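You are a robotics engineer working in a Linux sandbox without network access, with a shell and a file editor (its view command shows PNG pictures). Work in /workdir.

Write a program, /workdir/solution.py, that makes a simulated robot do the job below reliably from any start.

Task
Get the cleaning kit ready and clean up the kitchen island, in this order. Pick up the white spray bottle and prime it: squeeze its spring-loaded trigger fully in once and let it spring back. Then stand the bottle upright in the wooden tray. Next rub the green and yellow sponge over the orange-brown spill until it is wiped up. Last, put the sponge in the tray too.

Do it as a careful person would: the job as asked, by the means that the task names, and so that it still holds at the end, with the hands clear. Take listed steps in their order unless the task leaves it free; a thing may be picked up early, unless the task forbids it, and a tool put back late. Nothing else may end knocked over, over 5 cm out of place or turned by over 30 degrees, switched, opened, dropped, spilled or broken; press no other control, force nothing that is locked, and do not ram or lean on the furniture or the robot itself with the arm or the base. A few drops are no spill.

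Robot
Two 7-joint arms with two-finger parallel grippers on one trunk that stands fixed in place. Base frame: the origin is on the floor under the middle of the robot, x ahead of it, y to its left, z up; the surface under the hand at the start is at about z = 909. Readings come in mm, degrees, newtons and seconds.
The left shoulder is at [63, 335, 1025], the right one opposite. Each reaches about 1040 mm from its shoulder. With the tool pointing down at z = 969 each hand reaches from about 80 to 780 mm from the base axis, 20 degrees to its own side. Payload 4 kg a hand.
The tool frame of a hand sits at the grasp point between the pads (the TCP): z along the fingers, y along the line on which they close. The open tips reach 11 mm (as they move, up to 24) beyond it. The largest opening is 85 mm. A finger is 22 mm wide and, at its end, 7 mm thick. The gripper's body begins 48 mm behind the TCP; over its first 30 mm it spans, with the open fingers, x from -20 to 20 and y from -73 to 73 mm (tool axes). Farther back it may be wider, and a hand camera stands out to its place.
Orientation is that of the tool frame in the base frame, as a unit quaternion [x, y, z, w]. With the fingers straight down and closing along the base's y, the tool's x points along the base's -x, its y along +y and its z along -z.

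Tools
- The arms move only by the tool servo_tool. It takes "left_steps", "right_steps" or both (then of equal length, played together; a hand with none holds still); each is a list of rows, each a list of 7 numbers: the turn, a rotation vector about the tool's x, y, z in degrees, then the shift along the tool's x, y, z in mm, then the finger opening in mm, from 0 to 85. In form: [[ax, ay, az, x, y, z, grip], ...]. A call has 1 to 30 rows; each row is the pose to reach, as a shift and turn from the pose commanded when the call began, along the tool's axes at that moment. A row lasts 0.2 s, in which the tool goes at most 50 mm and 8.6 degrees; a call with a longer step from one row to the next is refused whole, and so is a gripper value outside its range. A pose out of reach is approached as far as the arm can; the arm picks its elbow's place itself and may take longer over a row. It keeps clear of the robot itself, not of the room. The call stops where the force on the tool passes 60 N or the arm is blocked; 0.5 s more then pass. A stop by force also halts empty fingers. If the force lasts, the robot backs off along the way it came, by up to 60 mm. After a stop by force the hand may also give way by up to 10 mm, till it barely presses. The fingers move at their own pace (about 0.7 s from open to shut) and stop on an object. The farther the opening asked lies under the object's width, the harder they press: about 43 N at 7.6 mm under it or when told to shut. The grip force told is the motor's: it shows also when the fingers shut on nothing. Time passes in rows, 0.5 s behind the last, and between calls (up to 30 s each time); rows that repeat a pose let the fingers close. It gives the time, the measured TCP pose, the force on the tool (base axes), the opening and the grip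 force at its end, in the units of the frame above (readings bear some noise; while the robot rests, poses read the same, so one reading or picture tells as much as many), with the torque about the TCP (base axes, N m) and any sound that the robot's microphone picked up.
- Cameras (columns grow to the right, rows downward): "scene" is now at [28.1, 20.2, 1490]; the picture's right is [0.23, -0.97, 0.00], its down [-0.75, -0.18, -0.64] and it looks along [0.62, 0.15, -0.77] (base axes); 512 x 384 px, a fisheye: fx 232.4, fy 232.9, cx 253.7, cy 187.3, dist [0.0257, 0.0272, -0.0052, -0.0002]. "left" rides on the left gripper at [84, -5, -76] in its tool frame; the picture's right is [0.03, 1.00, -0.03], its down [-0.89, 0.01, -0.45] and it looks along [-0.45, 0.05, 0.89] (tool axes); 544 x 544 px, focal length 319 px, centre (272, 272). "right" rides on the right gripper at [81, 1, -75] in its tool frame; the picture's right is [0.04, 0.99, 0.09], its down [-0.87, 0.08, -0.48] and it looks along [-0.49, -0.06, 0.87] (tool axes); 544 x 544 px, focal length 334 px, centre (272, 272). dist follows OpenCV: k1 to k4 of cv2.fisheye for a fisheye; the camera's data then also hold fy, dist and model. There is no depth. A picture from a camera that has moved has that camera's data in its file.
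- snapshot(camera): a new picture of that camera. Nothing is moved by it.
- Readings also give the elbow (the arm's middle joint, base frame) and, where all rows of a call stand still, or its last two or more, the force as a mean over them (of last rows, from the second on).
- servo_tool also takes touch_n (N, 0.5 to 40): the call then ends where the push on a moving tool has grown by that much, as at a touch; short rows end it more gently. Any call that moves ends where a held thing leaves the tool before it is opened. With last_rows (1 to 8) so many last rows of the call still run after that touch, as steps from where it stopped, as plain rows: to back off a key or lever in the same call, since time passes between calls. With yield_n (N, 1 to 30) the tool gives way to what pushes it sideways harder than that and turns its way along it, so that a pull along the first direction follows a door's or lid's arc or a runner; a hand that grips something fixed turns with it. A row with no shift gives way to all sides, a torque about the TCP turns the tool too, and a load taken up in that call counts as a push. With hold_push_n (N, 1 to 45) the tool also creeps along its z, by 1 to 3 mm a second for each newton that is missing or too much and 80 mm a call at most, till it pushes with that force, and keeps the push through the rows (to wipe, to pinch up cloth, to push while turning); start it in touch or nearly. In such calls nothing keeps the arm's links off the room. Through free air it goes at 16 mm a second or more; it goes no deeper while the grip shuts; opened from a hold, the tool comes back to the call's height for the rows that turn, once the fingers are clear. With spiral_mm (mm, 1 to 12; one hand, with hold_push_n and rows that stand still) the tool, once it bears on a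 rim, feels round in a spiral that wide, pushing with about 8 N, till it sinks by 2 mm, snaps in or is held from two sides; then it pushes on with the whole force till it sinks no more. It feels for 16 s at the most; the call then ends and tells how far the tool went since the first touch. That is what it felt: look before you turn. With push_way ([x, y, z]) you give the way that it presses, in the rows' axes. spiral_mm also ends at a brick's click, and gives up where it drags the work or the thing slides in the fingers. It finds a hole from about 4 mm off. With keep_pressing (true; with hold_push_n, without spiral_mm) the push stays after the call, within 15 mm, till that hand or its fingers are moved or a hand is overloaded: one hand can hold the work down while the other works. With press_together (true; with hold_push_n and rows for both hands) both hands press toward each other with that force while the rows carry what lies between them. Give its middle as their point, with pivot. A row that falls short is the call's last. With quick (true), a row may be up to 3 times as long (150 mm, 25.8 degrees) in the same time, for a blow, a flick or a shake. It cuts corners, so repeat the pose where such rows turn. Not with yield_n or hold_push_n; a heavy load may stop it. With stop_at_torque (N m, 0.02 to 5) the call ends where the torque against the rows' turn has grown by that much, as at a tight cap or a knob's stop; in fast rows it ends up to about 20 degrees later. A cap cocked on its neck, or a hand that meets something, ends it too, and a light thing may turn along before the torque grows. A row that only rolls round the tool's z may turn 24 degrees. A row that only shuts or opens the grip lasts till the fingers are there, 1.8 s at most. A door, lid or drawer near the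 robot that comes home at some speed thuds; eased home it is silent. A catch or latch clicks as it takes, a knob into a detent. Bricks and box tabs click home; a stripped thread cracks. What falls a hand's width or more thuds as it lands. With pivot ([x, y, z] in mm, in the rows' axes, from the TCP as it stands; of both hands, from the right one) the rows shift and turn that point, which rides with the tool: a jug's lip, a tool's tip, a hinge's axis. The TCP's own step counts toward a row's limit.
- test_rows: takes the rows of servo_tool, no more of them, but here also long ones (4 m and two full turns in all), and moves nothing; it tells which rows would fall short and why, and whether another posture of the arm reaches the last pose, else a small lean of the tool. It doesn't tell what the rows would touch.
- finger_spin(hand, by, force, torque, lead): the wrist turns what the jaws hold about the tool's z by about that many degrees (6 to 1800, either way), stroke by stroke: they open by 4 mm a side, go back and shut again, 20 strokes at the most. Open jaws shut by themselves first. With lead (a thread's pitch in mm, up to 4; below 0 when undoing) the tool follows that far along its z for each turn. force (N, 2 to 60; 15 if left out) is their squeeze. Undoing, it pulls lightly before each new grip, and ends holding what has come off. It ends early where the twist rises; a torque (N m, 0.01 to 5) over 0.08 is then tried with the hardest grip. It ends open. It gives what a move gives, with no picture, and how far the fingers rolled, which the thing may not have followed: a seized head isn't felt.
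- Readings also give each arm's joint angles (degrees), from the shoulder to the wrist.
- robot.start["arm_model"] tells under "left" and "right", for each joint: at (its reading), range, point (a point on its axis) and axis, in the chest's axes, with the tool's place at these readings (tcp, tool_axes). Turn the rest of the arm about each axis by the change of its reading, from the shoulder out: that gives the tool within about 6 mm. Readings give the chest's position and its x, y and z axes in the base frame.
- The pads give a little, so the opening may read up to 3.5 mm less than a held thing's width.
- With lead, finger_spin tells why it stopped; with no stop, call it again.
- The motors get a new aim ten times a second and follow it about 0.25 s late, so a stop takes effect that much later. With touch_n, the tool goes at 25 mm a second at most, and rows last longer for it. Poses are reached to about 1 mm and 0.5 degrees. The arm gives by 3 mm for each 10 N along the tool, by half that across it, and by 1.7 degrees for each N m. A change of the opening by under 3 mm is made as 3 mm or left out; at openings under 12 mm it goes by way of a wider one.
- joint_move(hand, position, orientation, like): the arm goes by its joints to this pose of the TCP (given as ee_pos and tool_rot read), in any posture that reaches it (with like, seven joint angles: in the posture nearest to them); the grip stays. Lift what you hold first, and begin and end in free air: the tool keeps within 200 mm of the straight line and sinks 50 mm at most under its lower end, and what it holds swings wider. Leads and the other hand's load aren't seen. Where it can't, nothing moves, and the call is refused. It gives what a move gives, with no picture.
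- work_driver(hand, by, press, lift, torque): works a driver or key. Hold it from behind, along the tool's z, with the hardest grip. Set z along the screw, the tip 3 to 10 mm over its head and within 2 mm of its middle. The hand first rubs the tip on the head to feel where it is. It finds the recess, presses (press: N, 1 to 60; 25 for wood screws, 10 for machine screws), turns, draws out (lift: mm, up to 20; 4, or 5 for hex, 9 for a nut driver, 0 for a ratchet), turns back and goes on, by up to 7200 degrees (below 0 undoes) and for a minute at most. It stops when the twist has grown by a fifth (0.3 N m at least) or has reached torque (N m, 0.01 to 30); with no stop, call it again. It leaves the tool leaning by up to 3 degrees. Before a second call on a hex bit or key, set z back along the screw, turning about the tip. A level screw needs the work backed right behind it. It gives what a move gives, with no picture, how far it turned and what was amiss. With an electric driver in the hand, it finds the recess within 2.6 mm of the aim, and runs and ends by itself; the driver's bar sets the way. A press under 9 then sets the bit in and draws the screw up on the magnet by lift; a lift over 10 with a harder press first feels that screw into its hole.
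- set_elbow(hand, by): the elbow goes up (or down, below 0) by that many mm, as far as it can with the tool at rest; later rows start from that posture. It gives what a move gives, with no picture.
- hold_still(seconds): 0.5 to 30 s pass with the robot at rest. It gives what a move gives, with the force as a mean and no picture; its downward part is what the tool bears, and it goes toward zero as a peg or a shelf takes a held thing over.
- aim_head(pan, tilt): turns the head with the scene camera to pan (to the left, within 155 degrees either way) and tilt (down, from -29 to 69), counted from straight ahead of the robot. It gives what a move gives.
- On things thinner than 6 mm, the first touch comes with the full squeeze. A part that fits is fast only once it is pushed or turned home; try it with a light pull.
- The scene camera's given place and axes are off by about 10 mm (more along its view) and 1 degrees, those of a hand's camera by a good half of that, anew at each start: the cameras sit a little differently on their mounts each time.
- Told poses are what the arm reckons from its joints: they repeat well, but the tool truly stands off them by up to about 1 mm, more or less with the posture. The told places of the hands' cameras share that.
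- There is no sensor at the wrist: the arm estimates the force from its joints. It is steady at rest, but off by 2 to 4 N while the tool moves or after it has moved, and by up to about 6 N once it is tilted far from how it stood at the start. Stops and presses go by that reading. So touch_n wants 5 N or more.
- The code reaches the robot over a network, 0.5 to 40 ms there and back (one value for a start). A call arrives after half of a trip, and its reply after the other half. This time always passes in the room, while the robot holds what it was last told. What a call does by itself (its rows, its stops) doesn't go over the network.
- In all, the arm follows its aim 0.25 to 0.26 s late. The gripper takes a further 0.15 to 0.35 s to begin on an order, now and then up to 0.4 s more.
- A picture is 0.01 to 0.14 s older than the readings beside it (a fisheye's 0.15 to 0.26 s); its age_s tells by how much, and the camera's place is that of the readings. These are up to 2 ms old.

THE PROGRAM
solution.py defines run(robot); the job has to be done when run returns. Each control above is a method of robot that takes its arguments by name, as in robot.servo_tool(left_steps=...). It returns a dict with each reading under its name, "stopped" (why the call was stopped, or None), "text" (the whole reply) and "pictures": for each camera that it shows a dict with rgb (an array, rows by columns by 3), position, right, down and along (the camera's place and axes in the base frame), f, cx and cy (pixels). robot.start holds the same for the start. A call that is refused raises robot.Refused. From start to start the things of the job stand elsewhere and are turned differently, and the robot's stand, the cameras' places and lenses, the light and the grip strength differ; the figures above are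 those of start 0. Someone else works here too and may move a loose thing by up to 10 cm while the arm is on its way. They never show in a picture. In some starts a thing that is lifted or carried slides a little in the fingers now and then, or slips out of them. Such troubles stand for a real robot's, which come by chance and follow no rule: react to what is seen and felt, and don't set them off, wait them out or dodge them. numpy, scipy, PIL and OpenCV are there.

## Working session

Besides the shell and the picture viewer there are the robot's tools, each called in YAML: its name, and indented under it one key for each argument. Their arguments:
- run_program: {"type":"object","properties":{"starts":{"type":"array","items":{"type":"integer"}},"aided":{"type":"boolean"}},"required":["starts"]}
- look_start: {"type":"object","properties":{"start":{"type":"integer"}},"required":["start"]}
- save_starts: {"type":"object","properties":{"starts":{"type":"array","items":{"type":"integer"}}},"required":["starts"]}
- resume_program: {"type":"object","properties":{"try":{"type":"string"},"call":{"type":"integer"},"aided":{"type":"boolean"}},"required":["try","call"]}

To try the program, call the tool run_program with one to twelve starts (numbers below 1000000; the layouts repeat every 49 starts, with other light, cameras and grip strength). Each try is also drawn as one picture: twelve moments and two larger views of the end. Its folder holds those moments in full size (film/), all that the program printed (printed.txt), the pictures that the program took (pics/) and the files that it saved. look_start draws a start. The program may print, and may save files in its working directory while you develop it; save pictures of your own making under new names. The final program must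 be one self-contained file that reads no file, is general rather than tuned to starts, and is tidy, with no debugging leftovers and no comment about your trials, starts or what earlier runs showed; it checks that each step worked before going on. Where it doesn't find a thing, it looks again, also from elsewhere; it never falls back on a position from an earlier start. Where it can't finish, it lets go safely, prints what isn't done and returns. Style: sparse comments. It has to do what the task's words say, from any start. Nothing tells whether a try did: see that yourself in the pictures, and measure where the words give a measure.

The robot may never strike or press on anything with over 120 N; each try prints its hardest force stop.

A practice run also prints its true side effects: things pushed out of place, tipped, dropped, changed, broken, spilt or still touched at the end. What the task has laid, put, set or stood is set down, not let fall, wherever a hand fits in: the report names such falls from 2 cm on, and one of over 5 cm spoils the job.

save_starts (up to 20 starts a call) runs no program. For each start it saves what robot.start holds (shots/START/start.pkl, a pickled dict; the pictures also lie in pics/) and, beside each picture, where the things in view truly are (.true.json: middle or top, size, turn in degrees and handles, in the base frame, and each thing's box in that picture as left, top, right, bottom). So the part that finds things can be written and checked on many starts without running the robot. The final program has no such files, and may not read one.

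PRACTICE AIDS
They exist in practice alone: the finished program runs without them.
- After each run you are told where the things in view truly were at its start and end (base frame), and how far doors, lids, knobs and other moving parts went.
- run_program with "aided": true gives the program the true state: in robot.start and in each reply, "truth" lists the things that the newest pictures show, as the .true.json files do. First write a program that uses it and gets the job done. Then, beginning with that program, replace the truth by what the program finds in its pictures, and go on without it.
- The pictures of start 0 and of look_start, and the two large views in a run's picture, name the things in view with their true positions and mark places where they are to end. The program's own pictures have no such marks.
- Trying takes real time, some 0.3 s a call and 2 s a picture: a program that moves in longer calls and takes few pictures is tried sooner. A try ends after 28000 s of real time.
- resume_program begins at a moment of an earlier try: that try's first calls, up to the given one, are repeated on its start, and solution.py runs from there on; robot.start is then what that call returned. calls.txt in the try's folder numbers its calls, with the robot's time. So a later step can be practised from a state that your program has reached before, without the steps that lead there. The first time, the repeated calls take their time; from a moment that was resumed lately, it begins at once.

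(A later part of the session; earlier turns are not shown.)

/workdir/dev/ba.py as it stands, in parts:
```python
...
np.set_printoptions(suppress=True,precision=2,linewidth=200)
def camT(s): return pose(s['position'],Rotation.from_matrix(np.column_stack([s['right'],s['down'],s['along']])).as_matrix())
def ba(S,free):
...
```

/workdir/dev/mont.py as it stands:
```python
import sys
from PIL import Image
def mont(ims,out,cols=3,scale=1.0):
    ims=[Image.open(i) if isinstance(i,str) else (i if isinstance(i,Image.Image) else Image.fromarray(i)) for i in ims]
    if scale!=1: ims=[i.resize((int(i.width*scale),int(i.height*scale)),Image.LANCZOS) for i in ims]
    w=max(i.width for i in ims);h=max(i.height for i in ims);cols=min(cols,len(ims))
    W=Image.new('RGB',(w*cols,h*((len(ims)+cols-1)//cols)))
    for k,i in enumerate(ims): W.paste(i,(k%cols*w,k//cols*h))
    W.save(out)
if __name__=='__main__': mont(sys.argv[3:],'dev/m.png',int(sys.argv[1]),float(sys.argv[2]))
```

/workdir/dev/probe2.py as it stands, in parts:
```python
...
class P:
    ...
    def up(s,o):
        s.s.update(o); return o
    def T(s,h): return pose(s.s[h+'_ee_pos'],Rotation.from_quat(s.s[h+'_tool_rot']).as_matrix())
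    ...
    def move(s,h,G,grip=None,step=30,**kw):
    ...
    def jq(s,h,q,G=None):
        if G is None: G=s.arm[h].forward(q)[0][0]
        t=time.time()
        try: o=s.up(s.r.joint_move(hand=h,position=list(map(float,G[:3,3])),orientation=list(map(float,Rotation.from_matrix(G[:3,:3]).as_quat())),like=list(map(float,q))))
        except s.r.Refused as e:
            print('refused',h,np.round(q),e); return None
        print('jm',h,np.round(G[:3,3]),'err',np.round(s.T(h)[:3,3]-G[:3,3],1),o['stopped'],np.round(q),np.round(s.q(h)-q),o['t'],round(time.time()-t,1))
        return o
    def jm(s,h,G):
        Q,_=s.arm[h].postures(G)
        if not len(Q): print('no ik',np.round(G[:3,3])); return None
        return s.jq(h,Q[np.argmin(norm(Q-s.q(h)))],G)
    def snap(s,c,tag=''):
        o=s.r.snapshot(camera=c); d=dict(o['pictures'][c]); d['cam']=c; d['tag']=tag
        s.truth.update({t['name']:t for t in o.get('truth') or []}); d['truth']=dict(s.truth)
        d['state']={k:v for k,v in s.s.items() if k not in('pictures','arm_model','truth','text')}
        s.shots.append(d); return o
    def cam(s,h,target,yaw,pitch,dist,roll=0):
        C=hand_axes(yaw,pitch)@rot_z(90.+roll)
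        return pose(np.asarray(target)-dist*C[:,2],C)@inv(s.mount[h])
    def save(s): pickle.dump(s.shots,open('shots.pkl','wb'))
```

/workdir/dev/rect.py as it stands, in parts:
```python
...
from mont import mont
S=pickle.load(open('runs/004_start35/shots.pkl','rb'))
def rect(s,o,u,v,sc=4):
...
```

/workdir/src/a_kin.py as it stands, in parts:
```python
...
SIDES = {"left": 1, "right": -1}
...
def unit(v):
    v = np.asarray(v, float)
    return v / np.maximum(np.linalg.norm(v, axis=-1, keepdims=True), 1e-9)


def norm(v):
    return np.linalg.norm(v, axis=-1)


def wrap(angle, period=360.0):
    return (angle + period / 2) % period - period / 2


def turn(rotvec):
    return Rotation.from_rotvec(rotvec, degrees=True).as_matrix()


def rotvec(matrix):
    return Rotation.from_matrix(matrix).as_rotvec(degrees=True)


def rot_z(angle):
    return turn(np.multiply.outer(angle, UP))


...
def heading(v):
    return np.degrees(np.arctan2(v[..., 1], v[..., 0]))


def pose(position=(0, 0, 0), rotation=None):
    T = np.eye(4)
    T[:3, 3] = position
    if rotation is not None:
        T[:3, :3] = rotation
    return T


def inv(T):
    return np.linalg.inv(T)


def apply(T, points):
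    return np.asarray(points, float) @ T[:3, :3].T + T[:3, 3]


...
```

View /workdir/dev/m.png

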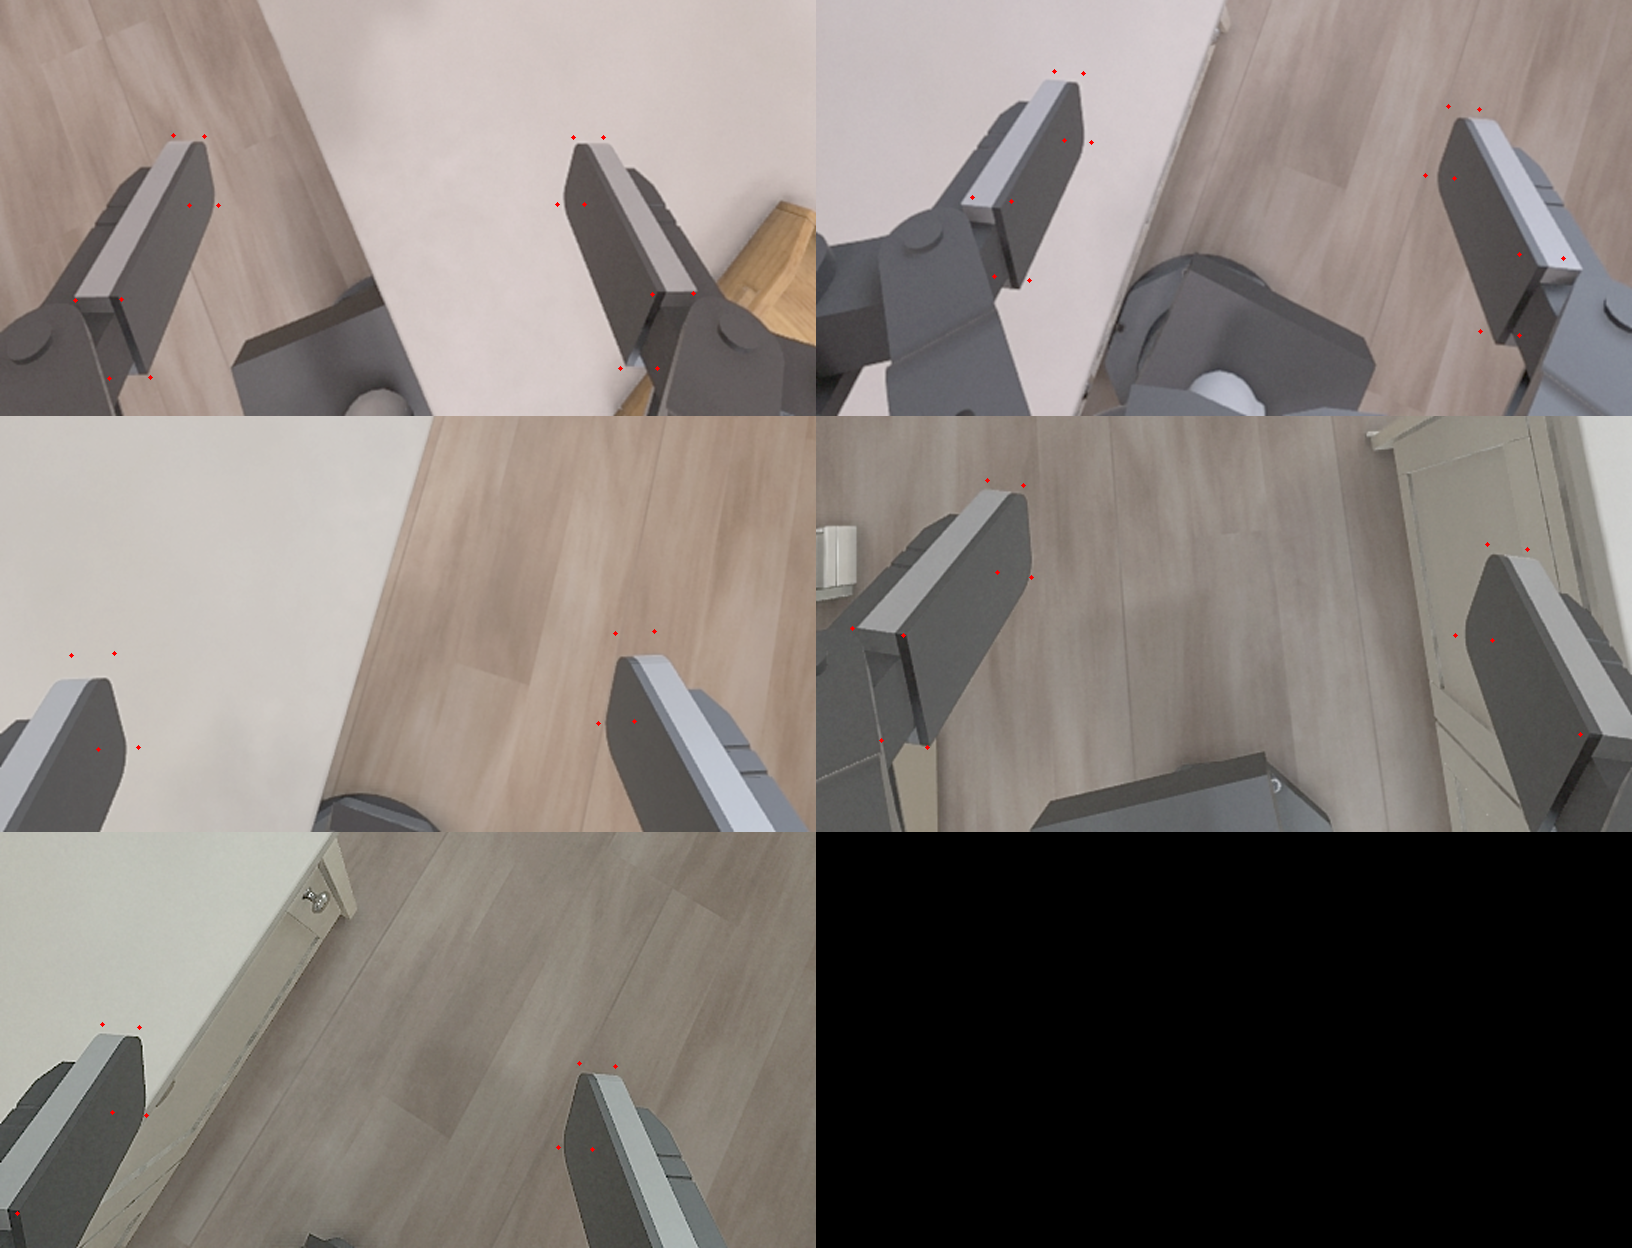

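```bash
cd /workdir && cat > dev/probe3.py <<'E'
import builtins
LOG=open('log.txt','w')
def print(*a): builtins.print(*a,file=LOG,flush=True)
def run(robot):
    b=P(robot)
    for h in SIDES:
        q=b.q(h).copy(); q[1:]=[-10,0,80,0,75,0]; b.jq(h,q)
        b.jq(h,[-70,-10,0,80,0,75,0])
    for pan in (0,-35):
        b.up(robot.aim_head(pan=pan,tilt=45)); b.snap('scene',pan)
    c=np.array(b.truth['spray bottle']['centre']); z0=b.truth['spray bottle']['foot_top_z'][0]
    for h in SIDES:
        S=b.arm[h].shoulder
        y0=heading(c-S)
        b.jq(h,[-SIDES[h]*y0,-10,0,80,0,75,0])
        for w in (85,65,20):
            b.move(h,b.T(h),grip=w); b.snap(h,'finger')
        b.move(h,b.T(h),grip=85)
        tg=np.array([c[0],c[1],z0+170])
        for dy,p,d,r in ((-40,40,300,0),(-20,40,300,20),(0,45,330,-20),(20,40,300,0),(40,40,300,0),(0,40,450,0)):
            if b.jm(h,b.cam(h,tg,y0+dy,p,d,r)): b.snap(h,'bottle')
        b.jq(h,[-SIDES[h]*y0,-10,0,80,0,75,0])
        t=np.array(b.truth['serving tray']['top']); y1=heading(t-S)
        b.jq(h,[-SIDES[h]*y1,-10,0,80,0,75,0])
        for q in ([0,10,0,50,0,85,0],[0,10,0,50,0,85,40],[0,10,0,50,0,85,-40],[10,25,0,35,15,100,0],[-10,25,0,35,-15,100,0],[0,-10,0,80,0,60,0]):
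            q=np.array(q,float);q[0]-=SIDES[h]*y1
            if b.jq(h,q): b.snap(h,'cal')
        b.jq(h,[-70,-10,0,80,0,75,0])
    b.save()
E
cat src/a_kin.py dev/probe2.py dev/probe3.py > solution.py
```

```text
(no output)
```

run_program:
  starts: [1,4,7,9,17,21,22,28,29,35,40,46]
  aided: true

```text
start 1: the program ran to its end; ended at 148 s after 78 calls; force stops 0; side effects: sponge was laid on the spill, not wiped over it; picture: runs/006_start1/film.png
truly, at the start (base frame, mm): spray bottle middle [766.0, -5.0, 1050.0], turned 65.0 degrees; sponge middle [496.0, -294.0, 931.0]
truly, at the end (base frame, mm): spray bottle middle [766.0, -5.0, 1050.0], turned 65.0 degrees; spray bottle trigger middle [750.0, -38.0, 1140.0], turned to -0.0 degrees (shut 0.0, open 20.0); serving tray top [680.0, 382.0, 923.0], turned -82.0 degrees; sponge middle [496.0, -294.0, 931.0]
truly, parts that move: spray bottle trigger turns from 0 (shut) to 20 (open) degrees: -0 at the start, -0 to -0 on the way, -0 at the end; middle island unit drawer slides from 0 (shut) to 475 (open) mm: 0 at the start, 0 to 0 on the way, 0 at the end

start 4: the program ran to its end; ended at 155 s after 78 calls; force stops 0; side effects: sponge was laid on the spill, not wiped over it; picture: runs/006_start4/film.png
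truly, at the start (base frame, mm): spray bottle middle [733.0, 1.0, 1039.0], turned 160.0 degrees; sponge middle [484.0, 52.0, 920.0]
truly, at the end (base frame, mm): spray bottle middle [733.0, 1.0, 1039.0], turned 160.0 degrees; serving tray top [837.0, 616.0, 914.0], turned 11.0 degrees; sponge middle [484.0, 52.0, 920.0]
truly, parts that move: middle island unit drawer slides from 0 (shut) to 475 (open) mm: 0 at the start, 0 to 0 on the way, 0 at the end; spray bottle trigger turns from 0 (shut) to 20 (open) degrees: -0 at the start, -0 to -0 on the way, -0 at the end

start 7: the program ran to its end; ended at 150 s after 78 calls; force stops 0; side effects: sponge was laid on the spill, not wiped over it; picture: runs/006_start7/film.png
truly, at the start (base frame, mm): spray bottle middle [819.0, -33.0, 1049.0], turned 168.0 degrees; sponge middle [598.0, -48.0, 930.0]
truly, at the end (base frame, mm): spray bottle middle [819.0, -33.0, 1049.0], turned 168.0 degrees; serving tray top [751.0, 489.0, 923.0], turned -46.0 degrees; sponge middle [598.0, -48.0, 930.0]
truly, parts that move: middle island unit drawer slides from 0 (shut) to 475 (open) mm: 0 at the start, 0 to 0 on the way, 0 at the end; spray bottle trigger turns from 0 (shut) to 20 (open) degrees: -0 at the start, -0 to -0 on the way, -0 at the end

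start 9: the program ran to its end; ended at 149 s after 78 calls; force stops 0; side effects: sponge was laid on the spill, not wiped over it; picture: runs/006_start9/film.png
truly, at the start (base frame, mm): spray bottle middle [878.0, -90.0, 1047.0], turned 129.0 degrees; spray bottle trigger middle [901.0, -119.0, 1137.0], turned to -0.0 degrees (shut 0.0, open 20.0); serving tray top [646.0, 325.0, 920.0], turned 118.0 degrees; sponge middle [352.0, 27.0, 928.0]; wooden tray middle [646.0, 325.0, 936.0], turned 118.0 degrees
truly, at the end (base frame, mm): spray bottle middle [878.0, -90.0, 1047.0], turned 129.0 degrees; spray bottle trigger middle [901.0, -119.0, 1137.0], turned to -0.0 degrees (shut 0.0, open 20.0); serving tray top [646.0, 325.0, 920.0], turned 118.0 degrees; sponge middle [352.0, 27.0, 928.0]
truly, parts that move: spray bottle trigger turns from 0 (shut) to 20 (open) degrees: -0 at the start, -0 to -0 on the way, -0 at the end

start 17: the program ran to its end; ended at 149 s after 78 calls; force stops 0; side effects: sponge was laid on the spill, not wiped over it; picture: runs/006_start17/film.png
truly, at the start (base frame, mm): spray bottle middle [863.0, -146.0, 1040.0], turned 41.0 degrees; spray bottle trigger middle [836.0, -171.0, 1130.0], turned to -0.0 degrees (shut 0.0, open 20.0); serving tray top [499.0, 440.0, 914.0], turned 137.0 degrees; sponge middle [604.0, -101.0, 921.0]; wooden tray middle [499.0, 440.0, 931.0], turned 137.0 degrees; middle island unit drawer middle [449.0, 32.0, 782.0], slid to 0.0 (shut 0.0, open 475.0)
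truly, at the end (base frame, mm): spray bottle middle [863.0, -146.0, 1040.0], turned 41.0 degrees; spray bottle trigger middle [836.0, -171.0, 1130.0], turned to -0.0 degrees (shut 0.0, open 20.0); serving tray top [499.0, 440.0, 914.0], turned 137.0 degrees; sponge middle [604.0, -101.0, 921.0]
truly, parts that move: spray bottle trigger turns from 0 (shut) to 20 (open) degrees: -0 at the start, -0 to -0 on the way, -0 at the end; middle island unit drawer slides from 0 (shut) to 475 (open) mm: 0 at the start, 0 to 0 on the way, 0 at the end

start 21: the program ran to its end; ended at 149 s after 78 calls; force stops 0; side effects: sponge was laid on the spill, not wiped over it; picture: runs/006_start21/film.png
truly, at the start (base frame, mm): spray bottle middle [973.0, -6.0, 1042.0], turned 137.0 degrees; sponge middle [837.0, 135.0, 923.0]
truly, at the end (base frame, mm): spray bottle middle [973.0, -6.0, 1042.0], turned 137.0 degrees; serving tray top [689.0, 612.0, 916.0], turned 61.0 degrees; sponge middle [837.0, 135.0, 923.0]
truly, parts that move: spray bottle trigger turns from 0 (shut) to 20 (open) degrees: -0 at the start, -0 to -0 on the way, -0 at the end; middle island unit drawer slides from 0 (shut) to 475 (open) mm: 0 at the start, 0 to 0 on the way, 0 at the end

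start 22: the program ran to its end; ended at 151 s after 78 calls; force stops 0; side effects: sponge was laid on the spill, not wiped over it; picture: runs/006_start22/film.png
truly, at the start (base frame, mm): spray bottle middle [743.0, 139.0, 1048.0], turned 33.0 degrees; spray bottle trigger middle [712.0, 119.0, 1138.0], turned to -0.0 degrees (shut 0.0, open 20.0); sponge middle [744.0, -133.0, 929.0]
truly, at the end (base frame, mm): spray bottle middle [743.0, 139.0, 1048.0], turned 33.0 degrees; spray bottle trigger middle [712.0, 119.0, 1138.0], turned to -0.0 degrees (shut 0.0, open 20.0); serving tray top [736.0, 546.0, 922.0], turned -70.0 degrees; sponge middle [744.0, -133.0, 929.0]
truly, parts that move: spray bottle trigger turns from 0 (shut) to 20 (open) degrees: -0 at the start, -0 to -0 on the way, -0 at the end; middle island unit drawer slides from 0 (shut) to 475 (open) mm: 0 at the start, 0 to 0 on the way, 0 at the end

start 28: the program ran to its end; ended at 156 s after 78 calls; force stops 0; side effects: sponge was laid on the spill, not wiped over it; picture: runs/006_start28/film.png
truly, at the start (base frame, mm): spray bottle middle [833.0, -210.0, 1053.0], turned 121.0 degrees; sponge middle [494.0, -144.0, 935.0]
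truly, at the end (base frame, mm): spray bottle middle [833.0, -210.0, 1053.0], turned 121.0 degrees; spray bottle trigger middle [852.0, -242.0, 1144.0], turned to -0.0 degrees (shut 0.0, open 20.0); serving tray top [665.0, 474.0, 927.0], turned 13.0 degrees; sponge middle [494.0, -144.0, 935.0]
truly, parts that move: middle island unit drawer slides from 0 (shut) to 475 (open) mm: 0 at the start, 0 to 0 on the way, 0 at the end; spray bottle trigger turns from 0 (shut) to 20 (open) degrees: -0 at the start, -0 to -0 on the way, -0 at the end

start 29: the program ran to its end; ended at 145 s after 74 calls; force stops 0; side effects: sponge was laid on the spill, not wiped over it; picture: runs/006_start29/film.png
truly, at the start (base frame, mm): spray bottle middle [806.0, -326.0, 1040.0], turned 98.0 degrees; serving tray top [805.0, 396.0, 913.0], turned 50.0 degrees; sponge middle [658.0, -218.0, 921.0]
truly, at the end (base frame, mm): spray bottle middle [806.0, -326.0, 1040.0], turned 98.0 degrees; serving tray top [805.0, 396.0, 913.0], turned 50.0 degrees; sponge middle [658.0, -218.0, 921.0]
truly, parts that move: spray bottle trigger turns from 0 (shut) to 20 (open) degrees: -0 at the start, -0 to -0 on the way, -0 at the end

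start 35: the program ran to its end; ended at 161 s after 78 calls; force stops 0; side effects: sponge was laid on the spill, not wiped over it; picture: runs/006_start35/film.png
truly, at the start (base frame, mm): spray bottle middle [592.0, -51.0, 1051.0], turned 29.0 degrees; spray bottle trigger middle [560.0, -69.0, 1142.0], turned to -0.0 degrees (shut 0.0, open 20.0); serving tray top [785.0, 275.0, 926.0], turned 136.0 degrees; sponge middle [430.0, -51.0, 933.0]
truly, at the end (base frame, mm): spray bottle middle [592.0, -51.0, 1051.0], turned 29.0 degrees; spray bottle trigger middle [560.0, -69.0, 1142.0], turned to -0.0 degrees (shut 0.0, open 20.0); serving tray top [785.0, 275.0, 926.0], turned 136.0 degrees; sponge middle [430.0, -51.0, 933.0]
truly, parts that move: spray bottle trigger turns from 0 (shut) to 20 (open) degrees: -0 at the start, -0 to -0 on the way, -0 at the end; middle island unit drawer slides from 0 (shut) to 475 (open) mm: 0 at the start, 0 to 0 on the way, 0 at the end

start 40: the program ran to its end; ended at 152 s after 78 calls; force stops 0; side effects: sponge was laid on the spill, not wiped over it; picture: runs/006_start40/film.png
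truly, at the start (base frame, mm): spray bottle middle [791.0, -196.0, 1040.0], turned -138.0 degrees; spray bottle trigger middle [818.0, -171.0, 1130.0], turned to -0.0 degrees (shut 0.0, open 20.0); serving tray top [492.0, 513.0, 913.0], turned 75.0 degrees; sponge middle [294.0, -121.0, 921.0]; middle island unit drawer middle [477.0, -88.0, 782.0], slid to 0.0 (shut 0.0, open 475.0)
truly, at the end (base frame, mm): spray bottle middle [791.0, -196.0, 1040.0], turned -138.0 degrees; spray bottle trigger middle [818.0, -171.0, 1130.0], turned to -0.0 degrees (shut 0.0, open 20.0); serving tray top [492.0, 513.0, 913.0], turned 75.0 degrees; sponge middle [294.0, -121.0, 921.0]
truly, parts that move: spray bottle trigger turns from 0 (shut) to 20 (open) degrees: -0 at the start, -0 to -0 on the way, -0 at the end; middle island unit drawer slides from 0 (shut) to 475 (open) mm: 0 at the start, 0 to 0 on the way, 0 at the end

start 46: the program ran to its end; ended at 148 s after 76 calls; force stops 0; side effects: sponge was laid on the spill, not wiped over it; picture: runs/006_start46/film.png
truly, at the start (base frame, mm): spray bottle middle [822.0, -258.0, 1055.0], turned -50.0 degrees; spray bottle trigger middle [799.0, -230.0, 1145.0], turned to -0.0 degrees (shut 0.0, open 20.0); serving tray top [612.0, 397.0, 929.0], turned 88.0 degrees; sponge middle [417.0, -44.0, 936.0]
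truly, at the end (base frame, mm): spray bottle middle [822.0, -258.0, 1055.0], turned -50.0 degrees; spray bottle trigger middle [799.0, -230.0, 1145.0], turned to -0.0 degrees (shut 0.0, open 20.0); serving tray top [612.0, 397.0, 929.0], turned 88.0 degrees; sponge middle [417.0, -44.0, 936.0]
truly, parts that move: spray bottle trigger turns from 0 (shut) to 20 (open) degrees: -0 at the start, -0 to -0 on the way, -0 at the end; middle island unit drawer slides from 0 (shut) to 475 (open) mm: 0 at the start, 0 to 0 on the way, 0 at the end
```

```bash
cd /workdir && cat > src/b_view.py <<'E'


# ---------------------------------------------------------------- pictures

def sample(image, pixels, outside=0.0):
    pixels = np.asarray(pixels)
    return ndimage.map_coordinates(image, [pixels[..., 1], pixels[..., 0]], order=1, cval=outside)


class View:
    """A picture with its camera; hand pictures also know the tool's pose and opening."""

    def __init__(self, picture, correction=np.eye(4), tool=None, opening=None):
        self.rgb = np.asarray(picture["rgb"], np.float32)
        axes = np.column_stack([picture["right"], picture["down"], picture["along"]])
        self.T = pose(picture["position"], Rotation.from_matrix(axes).as_matrix()) @ correction
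        self.eye = self.T[:3, 3]
        self.f = np.array([picture["f"], picture.get("fy", picture["f"])])
        self.centre = np.array([picture["cx"], picture["cy"]]) - 0.5
        self.size = np.array(self.rgb.shape[1::-1])
        self.dist = picture["dist"] if picture.get("model") == "fisheye" else None
        self.tool, self.opening = tool, opening

    def pixels(self, local):
        if self.dist is None:
            return local[..., :2] / np.maximum(local[..., 2:], 5.0) * self.f + self.centre
        angle = np.arctan2(norm(local[..., :2]), local[..., 2])
        radius = angle * np.polyval([*self.dist[::-1], 1.0], np.minimum(angle, 1.5) ** 2)
        return unit(local[..., :2]) * radius[..., None] * self.f + self.centre

    def project(self, points):
        return self.pixels((np.asarray(points, float) - self.eye) @ self.T[:3, :3])


def tip_reach(opening):
    """How far the fingertips stand beyond the TCP: the fingers swing on 57 mm links."""
    return np.sqrt(57.15 ** 2 - (opening / 2 - 5.2) ** 2) - 33.3


def pad_outline(opening):
    """Points on the edges of the dark pads (tool frame), and points just outside of them."""
    tip, corner = tip_reach(opening), 5.0
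    arc = np.radians(np.linspace(15, 75, 4))
    edge = [(-11, 0, tip - d, -1, 0) for d in np.linspace(corner, 34, 16)]
    edge += [(11, PADY, tip - d, 1, 0) for d in np.linspace(corner, 34, 16)]
    edge += [(x, 0, tip, 0, 1) for x in np.linspace(-6, 6, 10)]
    edge += [(corner - 11 - corner * np.cos(a), 0, tip - corner + corner * np.sin(a), -np.cos(a), np.sin(a))
             for a in arc]
    edge = np.array(edge)
    on = edge[:, :3] + [0, opening / 2, 0]
    off = on + 0.2 * np.column_stack([edge[:, 3], 0 * edge[:, 3], edge[:, 4]])
    along = on + 0.2 * np.column_stack([edge[:, 4], 0 * edge[:, 3], -edge[:, 3]])
    return [np.vstack([p, p * [1, -1, 1]]) for p in (on, off, along)]
PADY=1.0


def calibrate_on_fingers(views):
    """The hand camera's true pose relative to its told one, from where its own finger pads show."""
    slopes, outlines = [], []
    for view in views:
        light = np.log(view.rgb.mean(2) + 25)
        slopes.append({s: [ndimage.gaussian_filter(light, s, order=o) * s for o in ((0, 1), (1, 0))]
                       for s in (3.0, 1.0)})
        outlines.append([apply(inv(view.T) @ view.tool, p) for p in pad_outline(view.opening)])

    def edges(k, x):
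        on, off, along = (views[k].pixels(apply(inv(pose(x[:3], turn(x[3:]))), p)) for p in outlines[k])
        normal = unit((along - on)[:, ::-1] * [1, -1])
        return on, normal * np.sign(((off - on) * normal).sum(1))[:, None]

    def rise(k, scale, at, normal):
        across, down = (sample(g, at) for g in slopes[k][scale])
        return across * normal[..., 0] + down * normal[..., 1] - abs(across * normal[..., 1] - down * normal[..., 0])

    side = np.arange(-17, 17.1, 1.3)
    shifts = np.array([(x, y + 0.3 * z, z) for x in side for y in 1.3 * side for z in np.arange(-36, 37, 2.5)])
    score = -0.1 * norm(shifts / [4, 4, 9]) ** 2
    for k, view in enumerate(views):
        at = view.pixels(outlines[k][0][None, ::2] - shifts[:, None])
        score += np.clip(rise(k, 3.0, at, edges(k, np.zeros(6))[1][::2]), 0, 0.2).sum(1) / 0.2
    x = np.r_[shifts[score.argmax()], 0, 0, 0]
    prior = np.diag(1 / np.array([5, 5, 10, 0.5, 0.5, 0.5]) ** 2)
    for reach in (8, 6, 4, 3, 2, 2):
        A, b, hits = prior.copy(), -prior @ x, []
        offsets = np.arange(-reach, reach + 0.1, 0.25)
        for k in range(len(views)):
            at, normal = edges(k, x)
            profile = rise(k, 1.0, at[:, None] + offsets[:, None] * normal[:, None], normal[:, None])
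            miss = offsets[profile.argmax(1)]
            weight = (profile.max(1) > 0.04) / (1 + (3 * miss / reach) ** 2) ** 2
            J = np.column_stack([((edges(k, x + 0.01 * e)[0] - at) * normal).sum(1) / 0.01 for e in np.eye(6)])
            A, b = A + J.T * weight @ J, b + J.T * weight @ miss
            hits += list(weight[np.all((at > 0) & (at < views[k].size - 1), 1)] > 0.1)
        x = x + np.linalg.solve(A, b)
    return pose(x[:3], turn(x[3:])), np.sum(hits) / max(len(hits), 40)
E
cat > dev/t_cal.py <<'E'
import pickle,sys,glob,time,os
for f in('a_kin','b_view'): exec(open(f'src/{f}.py').read())
sys.path.insert(0,'dev')
from ba import ba
def mk(s,corr=np.eye(4)):
    h=s['cam']
    if h=='scene': return View(s)
    return View(s,corr,pose(s['state'][h+'_ee_pos'],Rotation.from_quat(s['state'][h+'_tool_rot']).as_matrix()),s['state'][h+'_grip_width'])
B=pickle.load(open('dev/ba6.pkl','rb')) if os.path.exists('dev/ba6.pkl') else {}
D=[]
for d in sorted(glob.glob('runs/006_*')):
    A=pickle.load(open(d+'/shots.pkl','rb'))
    for h in SIDES:
        if (d,h) not in B: B[d,h]=ba([s for s in A if s['cam']==h and s['tag'] in('cal','bottle')],6)
        x,n,e,sd,z=B[d,h]
        V=[mk(s) for s in A if s['cam']==h and s['tag']=='finger']
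        t=time.time();C,ok=calibrate_on_fingers(V[:2]);y=np.r_[C[:3,3],rotvec(C[:3,:3])]
        T=V[0].T; Cb=pose(x[:3],turn(x[3:]))
        E=inv(V[0].tool)@T@C@inv(Cb)@inv(T)@V[0].tool
        print(d[9:],h[0],x,'diff',y-x,round(ok,2),'at tcp',apply(E,[0,0,0]))
        D.append(np.r_[y-x,apply(E,[0,0,0]),apply(E,[-60,0,200])])
pickle.dump(B,open('dev/ba6.pkl','wb'))
print(np.median(D,0));print(np.std(D,0))
E
python3 dev/t_cal.py
```

```text
start1 l [-0.91 -0.99 -4.56 -0.15 -0.89  0.07] diff [-0.45  1.07  0.93  0.12 -0.03  0.1 ] 0.77 at tcp [-1.25 -0.51  0.48]
start1 r [  2.02 -10.17  -6.1   -0.05  -0.16  -0.28] diff [-0.83  0.57 -0.48 -0.09  0.23 -0.34] 0.66 at tcp [-0.34 -0.23 -0.83]
start17 l [ 1.39 -1.44  9.15  0.4   0.   -0.49] diff [-0.37  0.62 -0.04 -0.06 -0.09  0.28] 0.89 at tcp [-0.61 -0.74 -0.35]
start17 r [ 3.48  0.09 -8.36 -0.28  0.42 -0.05] diff [-0.73  3.15 -0.82  0.35 -0.04  0.03] 0.73 at tcp [-2.19 -0.59 -1.43]
start21 l [-4.96 -1.19 -1.64  0.43 -0.4   0.4 ] diff [ 0.27 -0.21 -0.3  -0.29 -0.03  0.14] 0.78 at tcp [-0.09  0.12 -0.59]
start21 r [ 3.45 -1.49 -6.49 -0.03 -0.21 -0.44] diff [-1.9   1.   -1.2  -0.11  0.51 -0.41] 0.74 at tcp [-0.65 -0.56 -1.64]
start22 l [-3.84  1.75 -6.13 -0.27 -0.2   0.14] diff [-0.11  0.81  1.27  0.   -0.08  0.48] 0.69 at tcp [-1.18 -0.65  0.91]
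start22 r [ 1.5  -1.15  7.76 -0.2  -0.06  0.28] diff [-1.02  1.88 -0.45  0.16  0.31 -0.46] 0.65 at tcp [-1.4  -0.17 -1.04]
start28 l [-1.96  1.58 10.74  0.23 -0.13  0.13] diff [ 1.21  1.7  -1.66 -0.18 -0.23  0.25] 0.72 at tcp [-0.82  0.88 -2.46]
start28 r [ 0.61 -2.72  1.51 -0.31  0.5  -0.09] diff [ 0.79  2.44 -1.37  0.23 -0.07  0.06] 0.79 at tcp [-1.37  0.61 -1.94]
start29 l [-6.    2.34 -9.63  0.55 -0.91 -0.24] diff [-3.2   0.34 -0.81 -0.17  0.17  0.49] 0.92 at tcp [-0.24 -3.25 -1.12]
start29 r [ 1.84  0.83  4.59 -0.17  0.55 -0.07] diff [ 2.92  0.47  1.95  0.21 -0.26  0.1 ] 0.81 at tcp [-0.95  2.35  1.96]
start35 l [ -2.28  -7.24 -15.45  -0.43  -0.67  -0.14] diff [ 0.32  1.36  0.47  0.26  0.03 -0.1 ] 0.95 at tcp [-1.03  0.5   0.15]
start35 r [ 0.6  -0.84 26.72  0.63  0.57 -0.15] diff [ 1.79  0.6  -0.89 -0.56 -0.46 -0.08] 0.72 at tcp [-0.81  1.2  -1.65]
start4 l [  7.84  -2.58 -18.68  -0.21  -0.12   0.04] diff [ 0.18  2.64  0.75  0.14 -0.2   0.47] 0.74 at tcp [-2.4  -0.48 -0.01]
start4 r [-1.37  2.77  5.73  0.5  -0.63 -0.92] diff [-1.32 -0.07  0.42 -0.34  0.32 -0.5 ] 0.7 at tcp [-0.59 -0.39 -0.01]
start40 l [ 1.21  4.46 -8.34 -0.15  0.35  0.05] diff [ 0.3   1.21 -2.13 -0.05 -0.24  0.59] 0.8 at tcp [-0.1  -0.61 -2.48]
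start40 r [-2.83 -0.74 -0.27  0.18  0.09 -0.1 ] diff [ 0.33  0.96  2.14  0.14 -0.01  0.08] 0.92 at tcp [-1.45  0.36  1.85]
start46 l [ 0.89 -3.37  0.16 -0.23 -0.44 -0.31] diff [ 0.78  2.11 -0.5   0.21  0.1   0.57] 0.65 at tcp [-1.39  0.58 -0.93]
start46 r [-2.02 -2.17 -1.68  0.42  0.58 -0.15] diff [ 0.19 -0.47 -1.27 -0.42 -0.22  0.09] 0.84 at tcp [ 0.47 -0.31 -1.47]
start7 l [-3.82  1.42 -5.63  0.44 -0.3   0.52] diff [ 0.04  1.86  1.52 -0.33 -0.07  0.1 ] 0.74 at tcp [-2.81 -0.09  0.14]
start7 r [   1.79  -37.16 -209.35   -1.36   -0.66    0.3 ] diff [ -3.04  32.58 211.16   1.45   0.64  -0.62] 0.68 at tcp [-114.27   -6.24  181.24]
start9 l [ 1.93 -0.34  2.55  0.2   0.13  0.35] diff [-0.19  0.46  0.27 -0.03  0.1  -0.01] 0.98 at tcp [-0.57  0.01 -0.03]
start9 r [  0.26  -4.05 -10.18  -0.13  -0.11   0.03] diff [-0.24  0.55 -0.37  0.12  0.13  0.02] 1.0 at tcp [-0.17  0.02 -0.36]
[ -0.04   0.98  -0.34  -0.01  -0.03   0.09  -0.88  -0.2   -0.48 -60.89   0.18 199.44]
[ 1.32  6.36 42.23  0.38  0.25  0.33 22.66  1.56 36.35 21.66  1.17 36.63]
```

```bash
cd /workdir && cat > dev/common.py <<'E'
import pickle,sys,glob,time,os
for f in sorted(glob.glob('/workdir/src/*.py')): exec(compile(open(f).read(),f,'exec'))
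sys.path.insert(0,'/workdir/dev')
from mont import mont
np.set_printoptions(suppress=True,precision=1,linewidth=220)
def mk(s,corr=np.eye(4)):
    h=s['cam']
    if h=='scene': return View(s)
    return View(s,corr,pose(s['state'][h+'_ee_pos'],Rotation.from_quat(s['state'][h+'_tool_rot']).as_matrix()),s['state'][h+'_grip_width'])
def true_bottle(tr):
    b=tr['spray bottle']; z=(sum(b['foot_top_z'])/2*2+b['centre'][2])/3-134.8
    return pose([*b['centre'][:2],z],rot_z(b['yaw']))
E
cat > dev/t_cal2.py <<'E'
exec(open('dev/common.py').read())
R=[];crops=[]
for d in sorted(glob.glob('runs/006_*')):
    A=pickle.load(open(d+'/shots.pkl','rb'))
    for h in SIDES:
        S=[s for s in A if s['cam']==h and s['tag']=='finger']
        C,ok=calibrate_on_fingers([mk(s) for s in S[:2]])
        r=[]
        for s in S:
            v=mk(s,C);on,off,al=(v.project(apply(v.tool,p)) for p in pad_outline(v.opening))
            n=unit((al-on)[:,::-1]*[1,-1]);n*=np.sign(((off-on)*n).sum(1))[:,None]
            L=ndimage.gaussian_filter(np.log(v.rgb.mean(2)+25),1);o=np.arange(-4,4.1,.1)
            p=np.diff(sample(L,on[:,None]+o[:,None]*n[:,None],np.nan),axis=1);p=ndimage.gaussian_filter1d(p,5,axis=1)
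            r.append(np.where(p.max(1)>.004,o[p.argmax(1)]+.05,np.nan))
            if s is S[1] and len(crops)<6:
                im=cv2.resize((255*(v.rgb/255)**.6).astype('u1'),None,fx=3,fy=3,interpolation=cv2.INTER_CUBIC)
                for u in on: cv2.circle(im,tuple(int(x) for x in u*3+1.5),1,(255,0,0),-1)
                c=(on[36]*3).astype(int);crops.append(im[c[1]-120:c[1]+330,c[0]-60:c[0]+300])
        R.append(r)
R=np.array(R);print(np.nanmedian(R,0).reshape(6,-1)[:,::2]);print(np.nanstd(R,0).reshape(6,-1)[:2,::2])
mont(crops,'dev/m.png',3)
E
python3 dev/t_cal2.py
```

```text
[[ 0.5  0.5  0.4  0.6  0.5  0.6  0.5  0.6 -0.2 -0.1 -0.  -0.   0.1  0.1  0.1  0.1  0.1  0.2  0.2  0.2  0.2  0.5  0.3]
 [ 0.5  0.5  0.5  0.5  0.5  0.5  0.6  0.5 -0.1 -0.   0.1  0.   0.1  0.2  0.2  0.2  0.1  0.2  0.2  0.3  0.3  0.3  0.3]
 [ 0.3  0.4  0.3  0.5  0.4  0.5  0.4  0.4 -0.   0.3  0.4  0.4  0.4  0.4  0.5  0.5 -0.2 -0.2 -0.3 -0.1 -0.2  0.3  0. ]
 [ 0.2  0.2  0.3  0.3  0.3  0.3  0.4  0.3  0.1  0.3  0.3  0.4  0.4  0.4  0.5  0.5 -0.2 -0.2 -0.2 -0.2 -0.2  0.1 -0. ]
 [-0.  -0.1 -0.2 -0.1 -0.1 -0.3 -0.6 -0.8  0.9  1.   1.1  1.1  1.1  1.2  1.3  1.3 -0.4 -0.5 -0.4 -0.4 -0.5 -0.2 -0.2]
 [-0.2 -0.2 -0.2 -0.2 -0.1 -0.2 -0.3 -1.3  0.9  1.2  1.2  1.2  1.2  1.2  1.3  1.3 -0.4 -0.4 -0.5 -0.5 -0.5 -0.3 -0.3]]
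[[0.6 0.7 0.5 0.5 0.5 0.5 0.4 0.3 0.4 0.3 0.2 0.2 0.2 0.2 0.3 0.3 0.1 1.1 0.2 0.2 0.2 0.5 0.3]
 [0.3 0.3 0.2 0.3 0.3 0.2 0.6 0.3 0.4 0.3 0.3 0.3 0.3 0.2 0.2 0.2 0.3 0.3 0.3 0.8 0.3 0.3 0.3]]
```

View /workdir/dev/m.png

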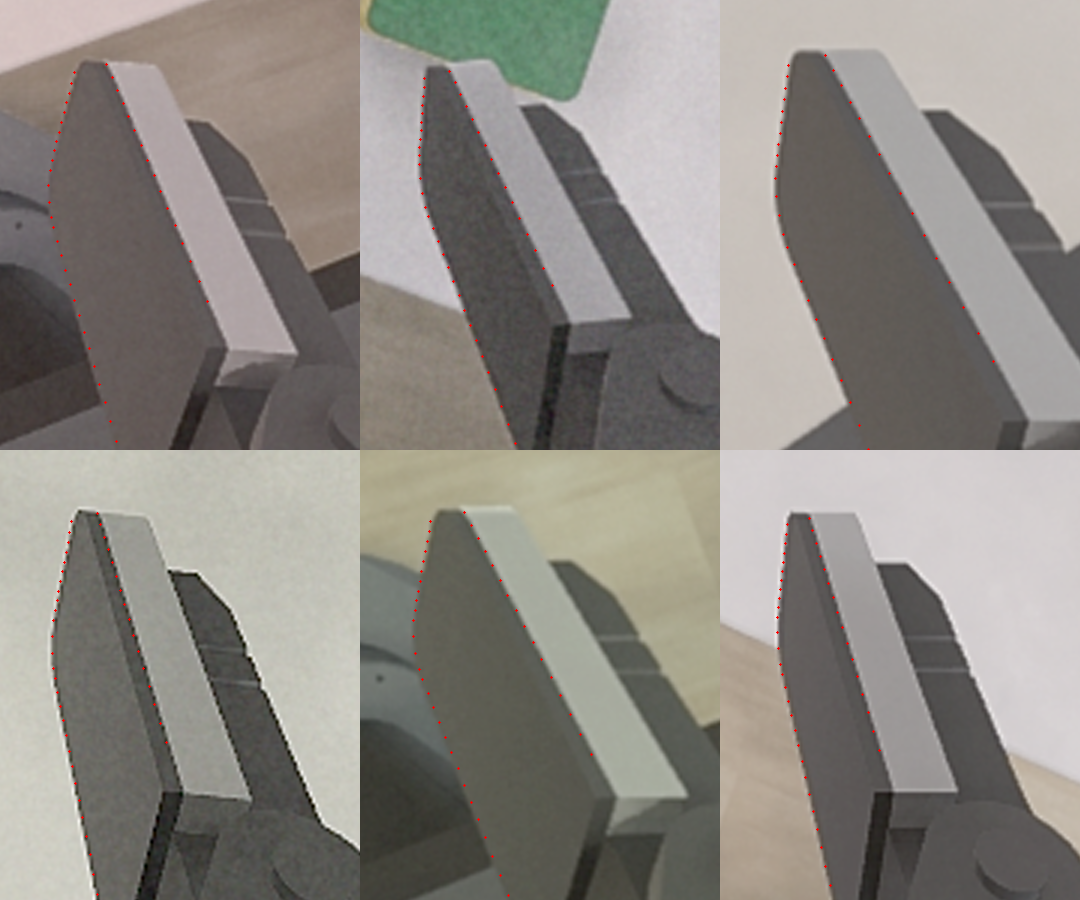

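```bash
cd /workdir && cat > dev/t_cal3.py <<'E'
exec(open('dev/common.py').read())
np.set_printoptions(precision=2)
B=pickle.load(open('dev/ba6.pkl','rb'))
VV={}
for d in sorted(glob.glob('runs/006_*')):
    A=pickle.load(open(d+'/shots.pkl','rb'))
    for h in SIDES:
        if abs(B[d,h][0][2])<50: VV[d,h]=[mk(s) for s in A if s['cam']==h and s['tag']=='finger']
for PADY,off,sel in((1.0,33.3,(0,1,2)),(1.5,33.3,(0,1,2)),(1.5,33.3,(1,2)),(1.5,32.6,(0,1,2))):
    tip_reach=lambda o:np.sqrt(57.15 ** 2 - (o / 2 - 5.2) ** 2) - off
    D=[]
    for k,V in VV.items():
        x=B[k][0];C,ok=calibrate_on_fingers([V[i] for i in sel]);y=np.r_[C[:3,3],rotvec(C[:3,:3])]
        T=V[0].T; E=inv(V[0].tool)@T@C@inv(pose(x[:3],turn(x[3:])))@inv(T)@V[0].tool
        D.append(np.r_[y-x,apply(E,[0,0,0]),apply(E,[-60,0,200])-[-60,0,200],ok])
    print(PADY,off,sel);print(np.mean(D,0));print(np.std(D,0))
E
python3 dev/t_cal3.py
```

```text
1.0 33.3 (0, 1, 2)
[-0.04  1.01 -0.01 -0.07 -0.01  0.1  -0.99 -0.08 -0.5  -1.24 -0.11 -0.58  0.73]
[1.28 0.91 1.14 0.21 0.25 0.32 0.77 0.98 1.18 0.78 0.89 1.27 0.09]
1.5 33.3 (0, 1, 2)
[-0.21  0.43 -0.35 -0.    0.05  0.   -0.22 -0.09 -0.47 -0.21  0.06 -0.47  0.83]
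[1.03 0.84 1.15 0.18 0.16 0.21 0.74 0.96 1.18 0.79 0.94 1.23 0.1 ]
1.5 33.3 (1, 2)
[-0.19  0.31 -0.07 -0.01  0.04  0.02 -0.24 -0.09 -0.18 -0.26  0.05 -0.19  0.84]
[1.04 0.89 1.16 0.24 0.17 0.21 0.72 0.96 1.17 0.97 0.91 1.21 0.1 ]
1.5 32.6 (0, 1, 2)
[-0.22  0.14  0.28 -0.    0.05  0.   -0.22 -0.09  0.23 -0.21  0.07  0.23  0.83]
[1.03 0.85 1.16 0.18 0.16 0.21 0.74 0.96 1.18 0.78 0.94 1.23 0.1 ]
```

```bash
cd /workdir && sed -i 's/^PADY=1.0$//; s/(11, PADY,/(11, 1.5,/; s/ - 33.3$/ - 32.8/' src/b_view.py && python3 - <<'E'
import re
s=open('/workdir/src/b_view.py').read().replace('\n\n\n\n','\n\n\n');open('/workdir/src/b_view.py','w').write(s)
E
cat > dev/rect2.py <<'E'
exec(open('dev/common.py').read())
BV=[];CAL={}
for d in sorted(glob.glob('runs/006_*')):
    A=pickle.load(open(d+'/shots.pkl','rb'))
    for h in SIDES:
        C=CAL[d,h]=calibrate_on_fingers([mk(s) for s in A if s['cam']==h and s['tag']=='finger'])[0]
        BV+=[(d,s,C) for s in A if s['cam']==h and s['tag']=='bottle']
S=pickle.load(open('runs/004_start35/shots.pkl','rb'))
tr=[s for d,s,C in BV if d.endswith('35')][0]['truth']
for k in (2,-1,7,8):
    S[k]['truth']=tr;BV.append(('runs/006_start35',S[k],CAL['runs/006_start35',S[k]['cam']]))
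pickle.dump(BV,open('dev/bv.pkl','wb'));pickle.dump(CAL,open('dev/cal6.pkl','wb'))
V=[(mk(s,C),true_bottle(s['truth'])) for d,s,C in BV]
eye=np.array([apply(inv(B),v.eye) for v,B in V])
def rect(k,o,u,w,xr=(-70,70),zr=(280,-5),sc=3.5):
    v,B=V[k]
    X,Z=np.meshgrid(np.arange(*xr,1/sc),np.arange(*zr,-1/sc))
    P=v.project(apply(B,np.array(o)+X[...,None]*u+Z[...,None]*w)).astype('f4')
    im=cv2.remap(v.rgb.astype('u1'),P,None,cv2.INTER_CUBIC);ov=im.copy()
    for x in range(xr[0],xr[1],10):
        c=int((x-xr[0])*sc);cv2.line(ov,(c,0),(c,9999),(255,0,0) if x==0 else (0,0,255),1)
        if x%20==0:
            for I in(im,ov):cv2.putText(I,str(x),(c,12),0,.4,(255,255,0))
    for z in range(zr[0],zr[1],-10):
        c=int((zr[0]-z)*sc);cv2.line(ov,(0,c),(9999,c),(0,0,255),1)
        for I in(im,ov): cv2.putText(I,str(z),(0,c),0,.4,(255,255,0))
    return cv2.addWeighted(im,.75,ov,.25,0)
def best(az): 
    k=np.argmin(abs(wrap(heading(eye)-az))+norm(eye-[0,0,150])/20);print(az,k,eye[k]);return k
ex,ey,ez=np.eye(3)
mont([rect(len(V)-3,[0,0,0],ex,ez),rect(best(-90),[0,-24,0],ex,ez),rect(best(0),[0,0,0],ey,ez,(-50,50)),rect(best(180),[-44,0,0],ey,ez,(-50,50))],'dev/m.png',4)
E
python3 dev/rect2.py
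```

```text
-90 115 [  19.8 -229.9  367. ]
0 25 [228.    7.3 367. ]
180 10 [-228.1   -1.7  375.3]
```

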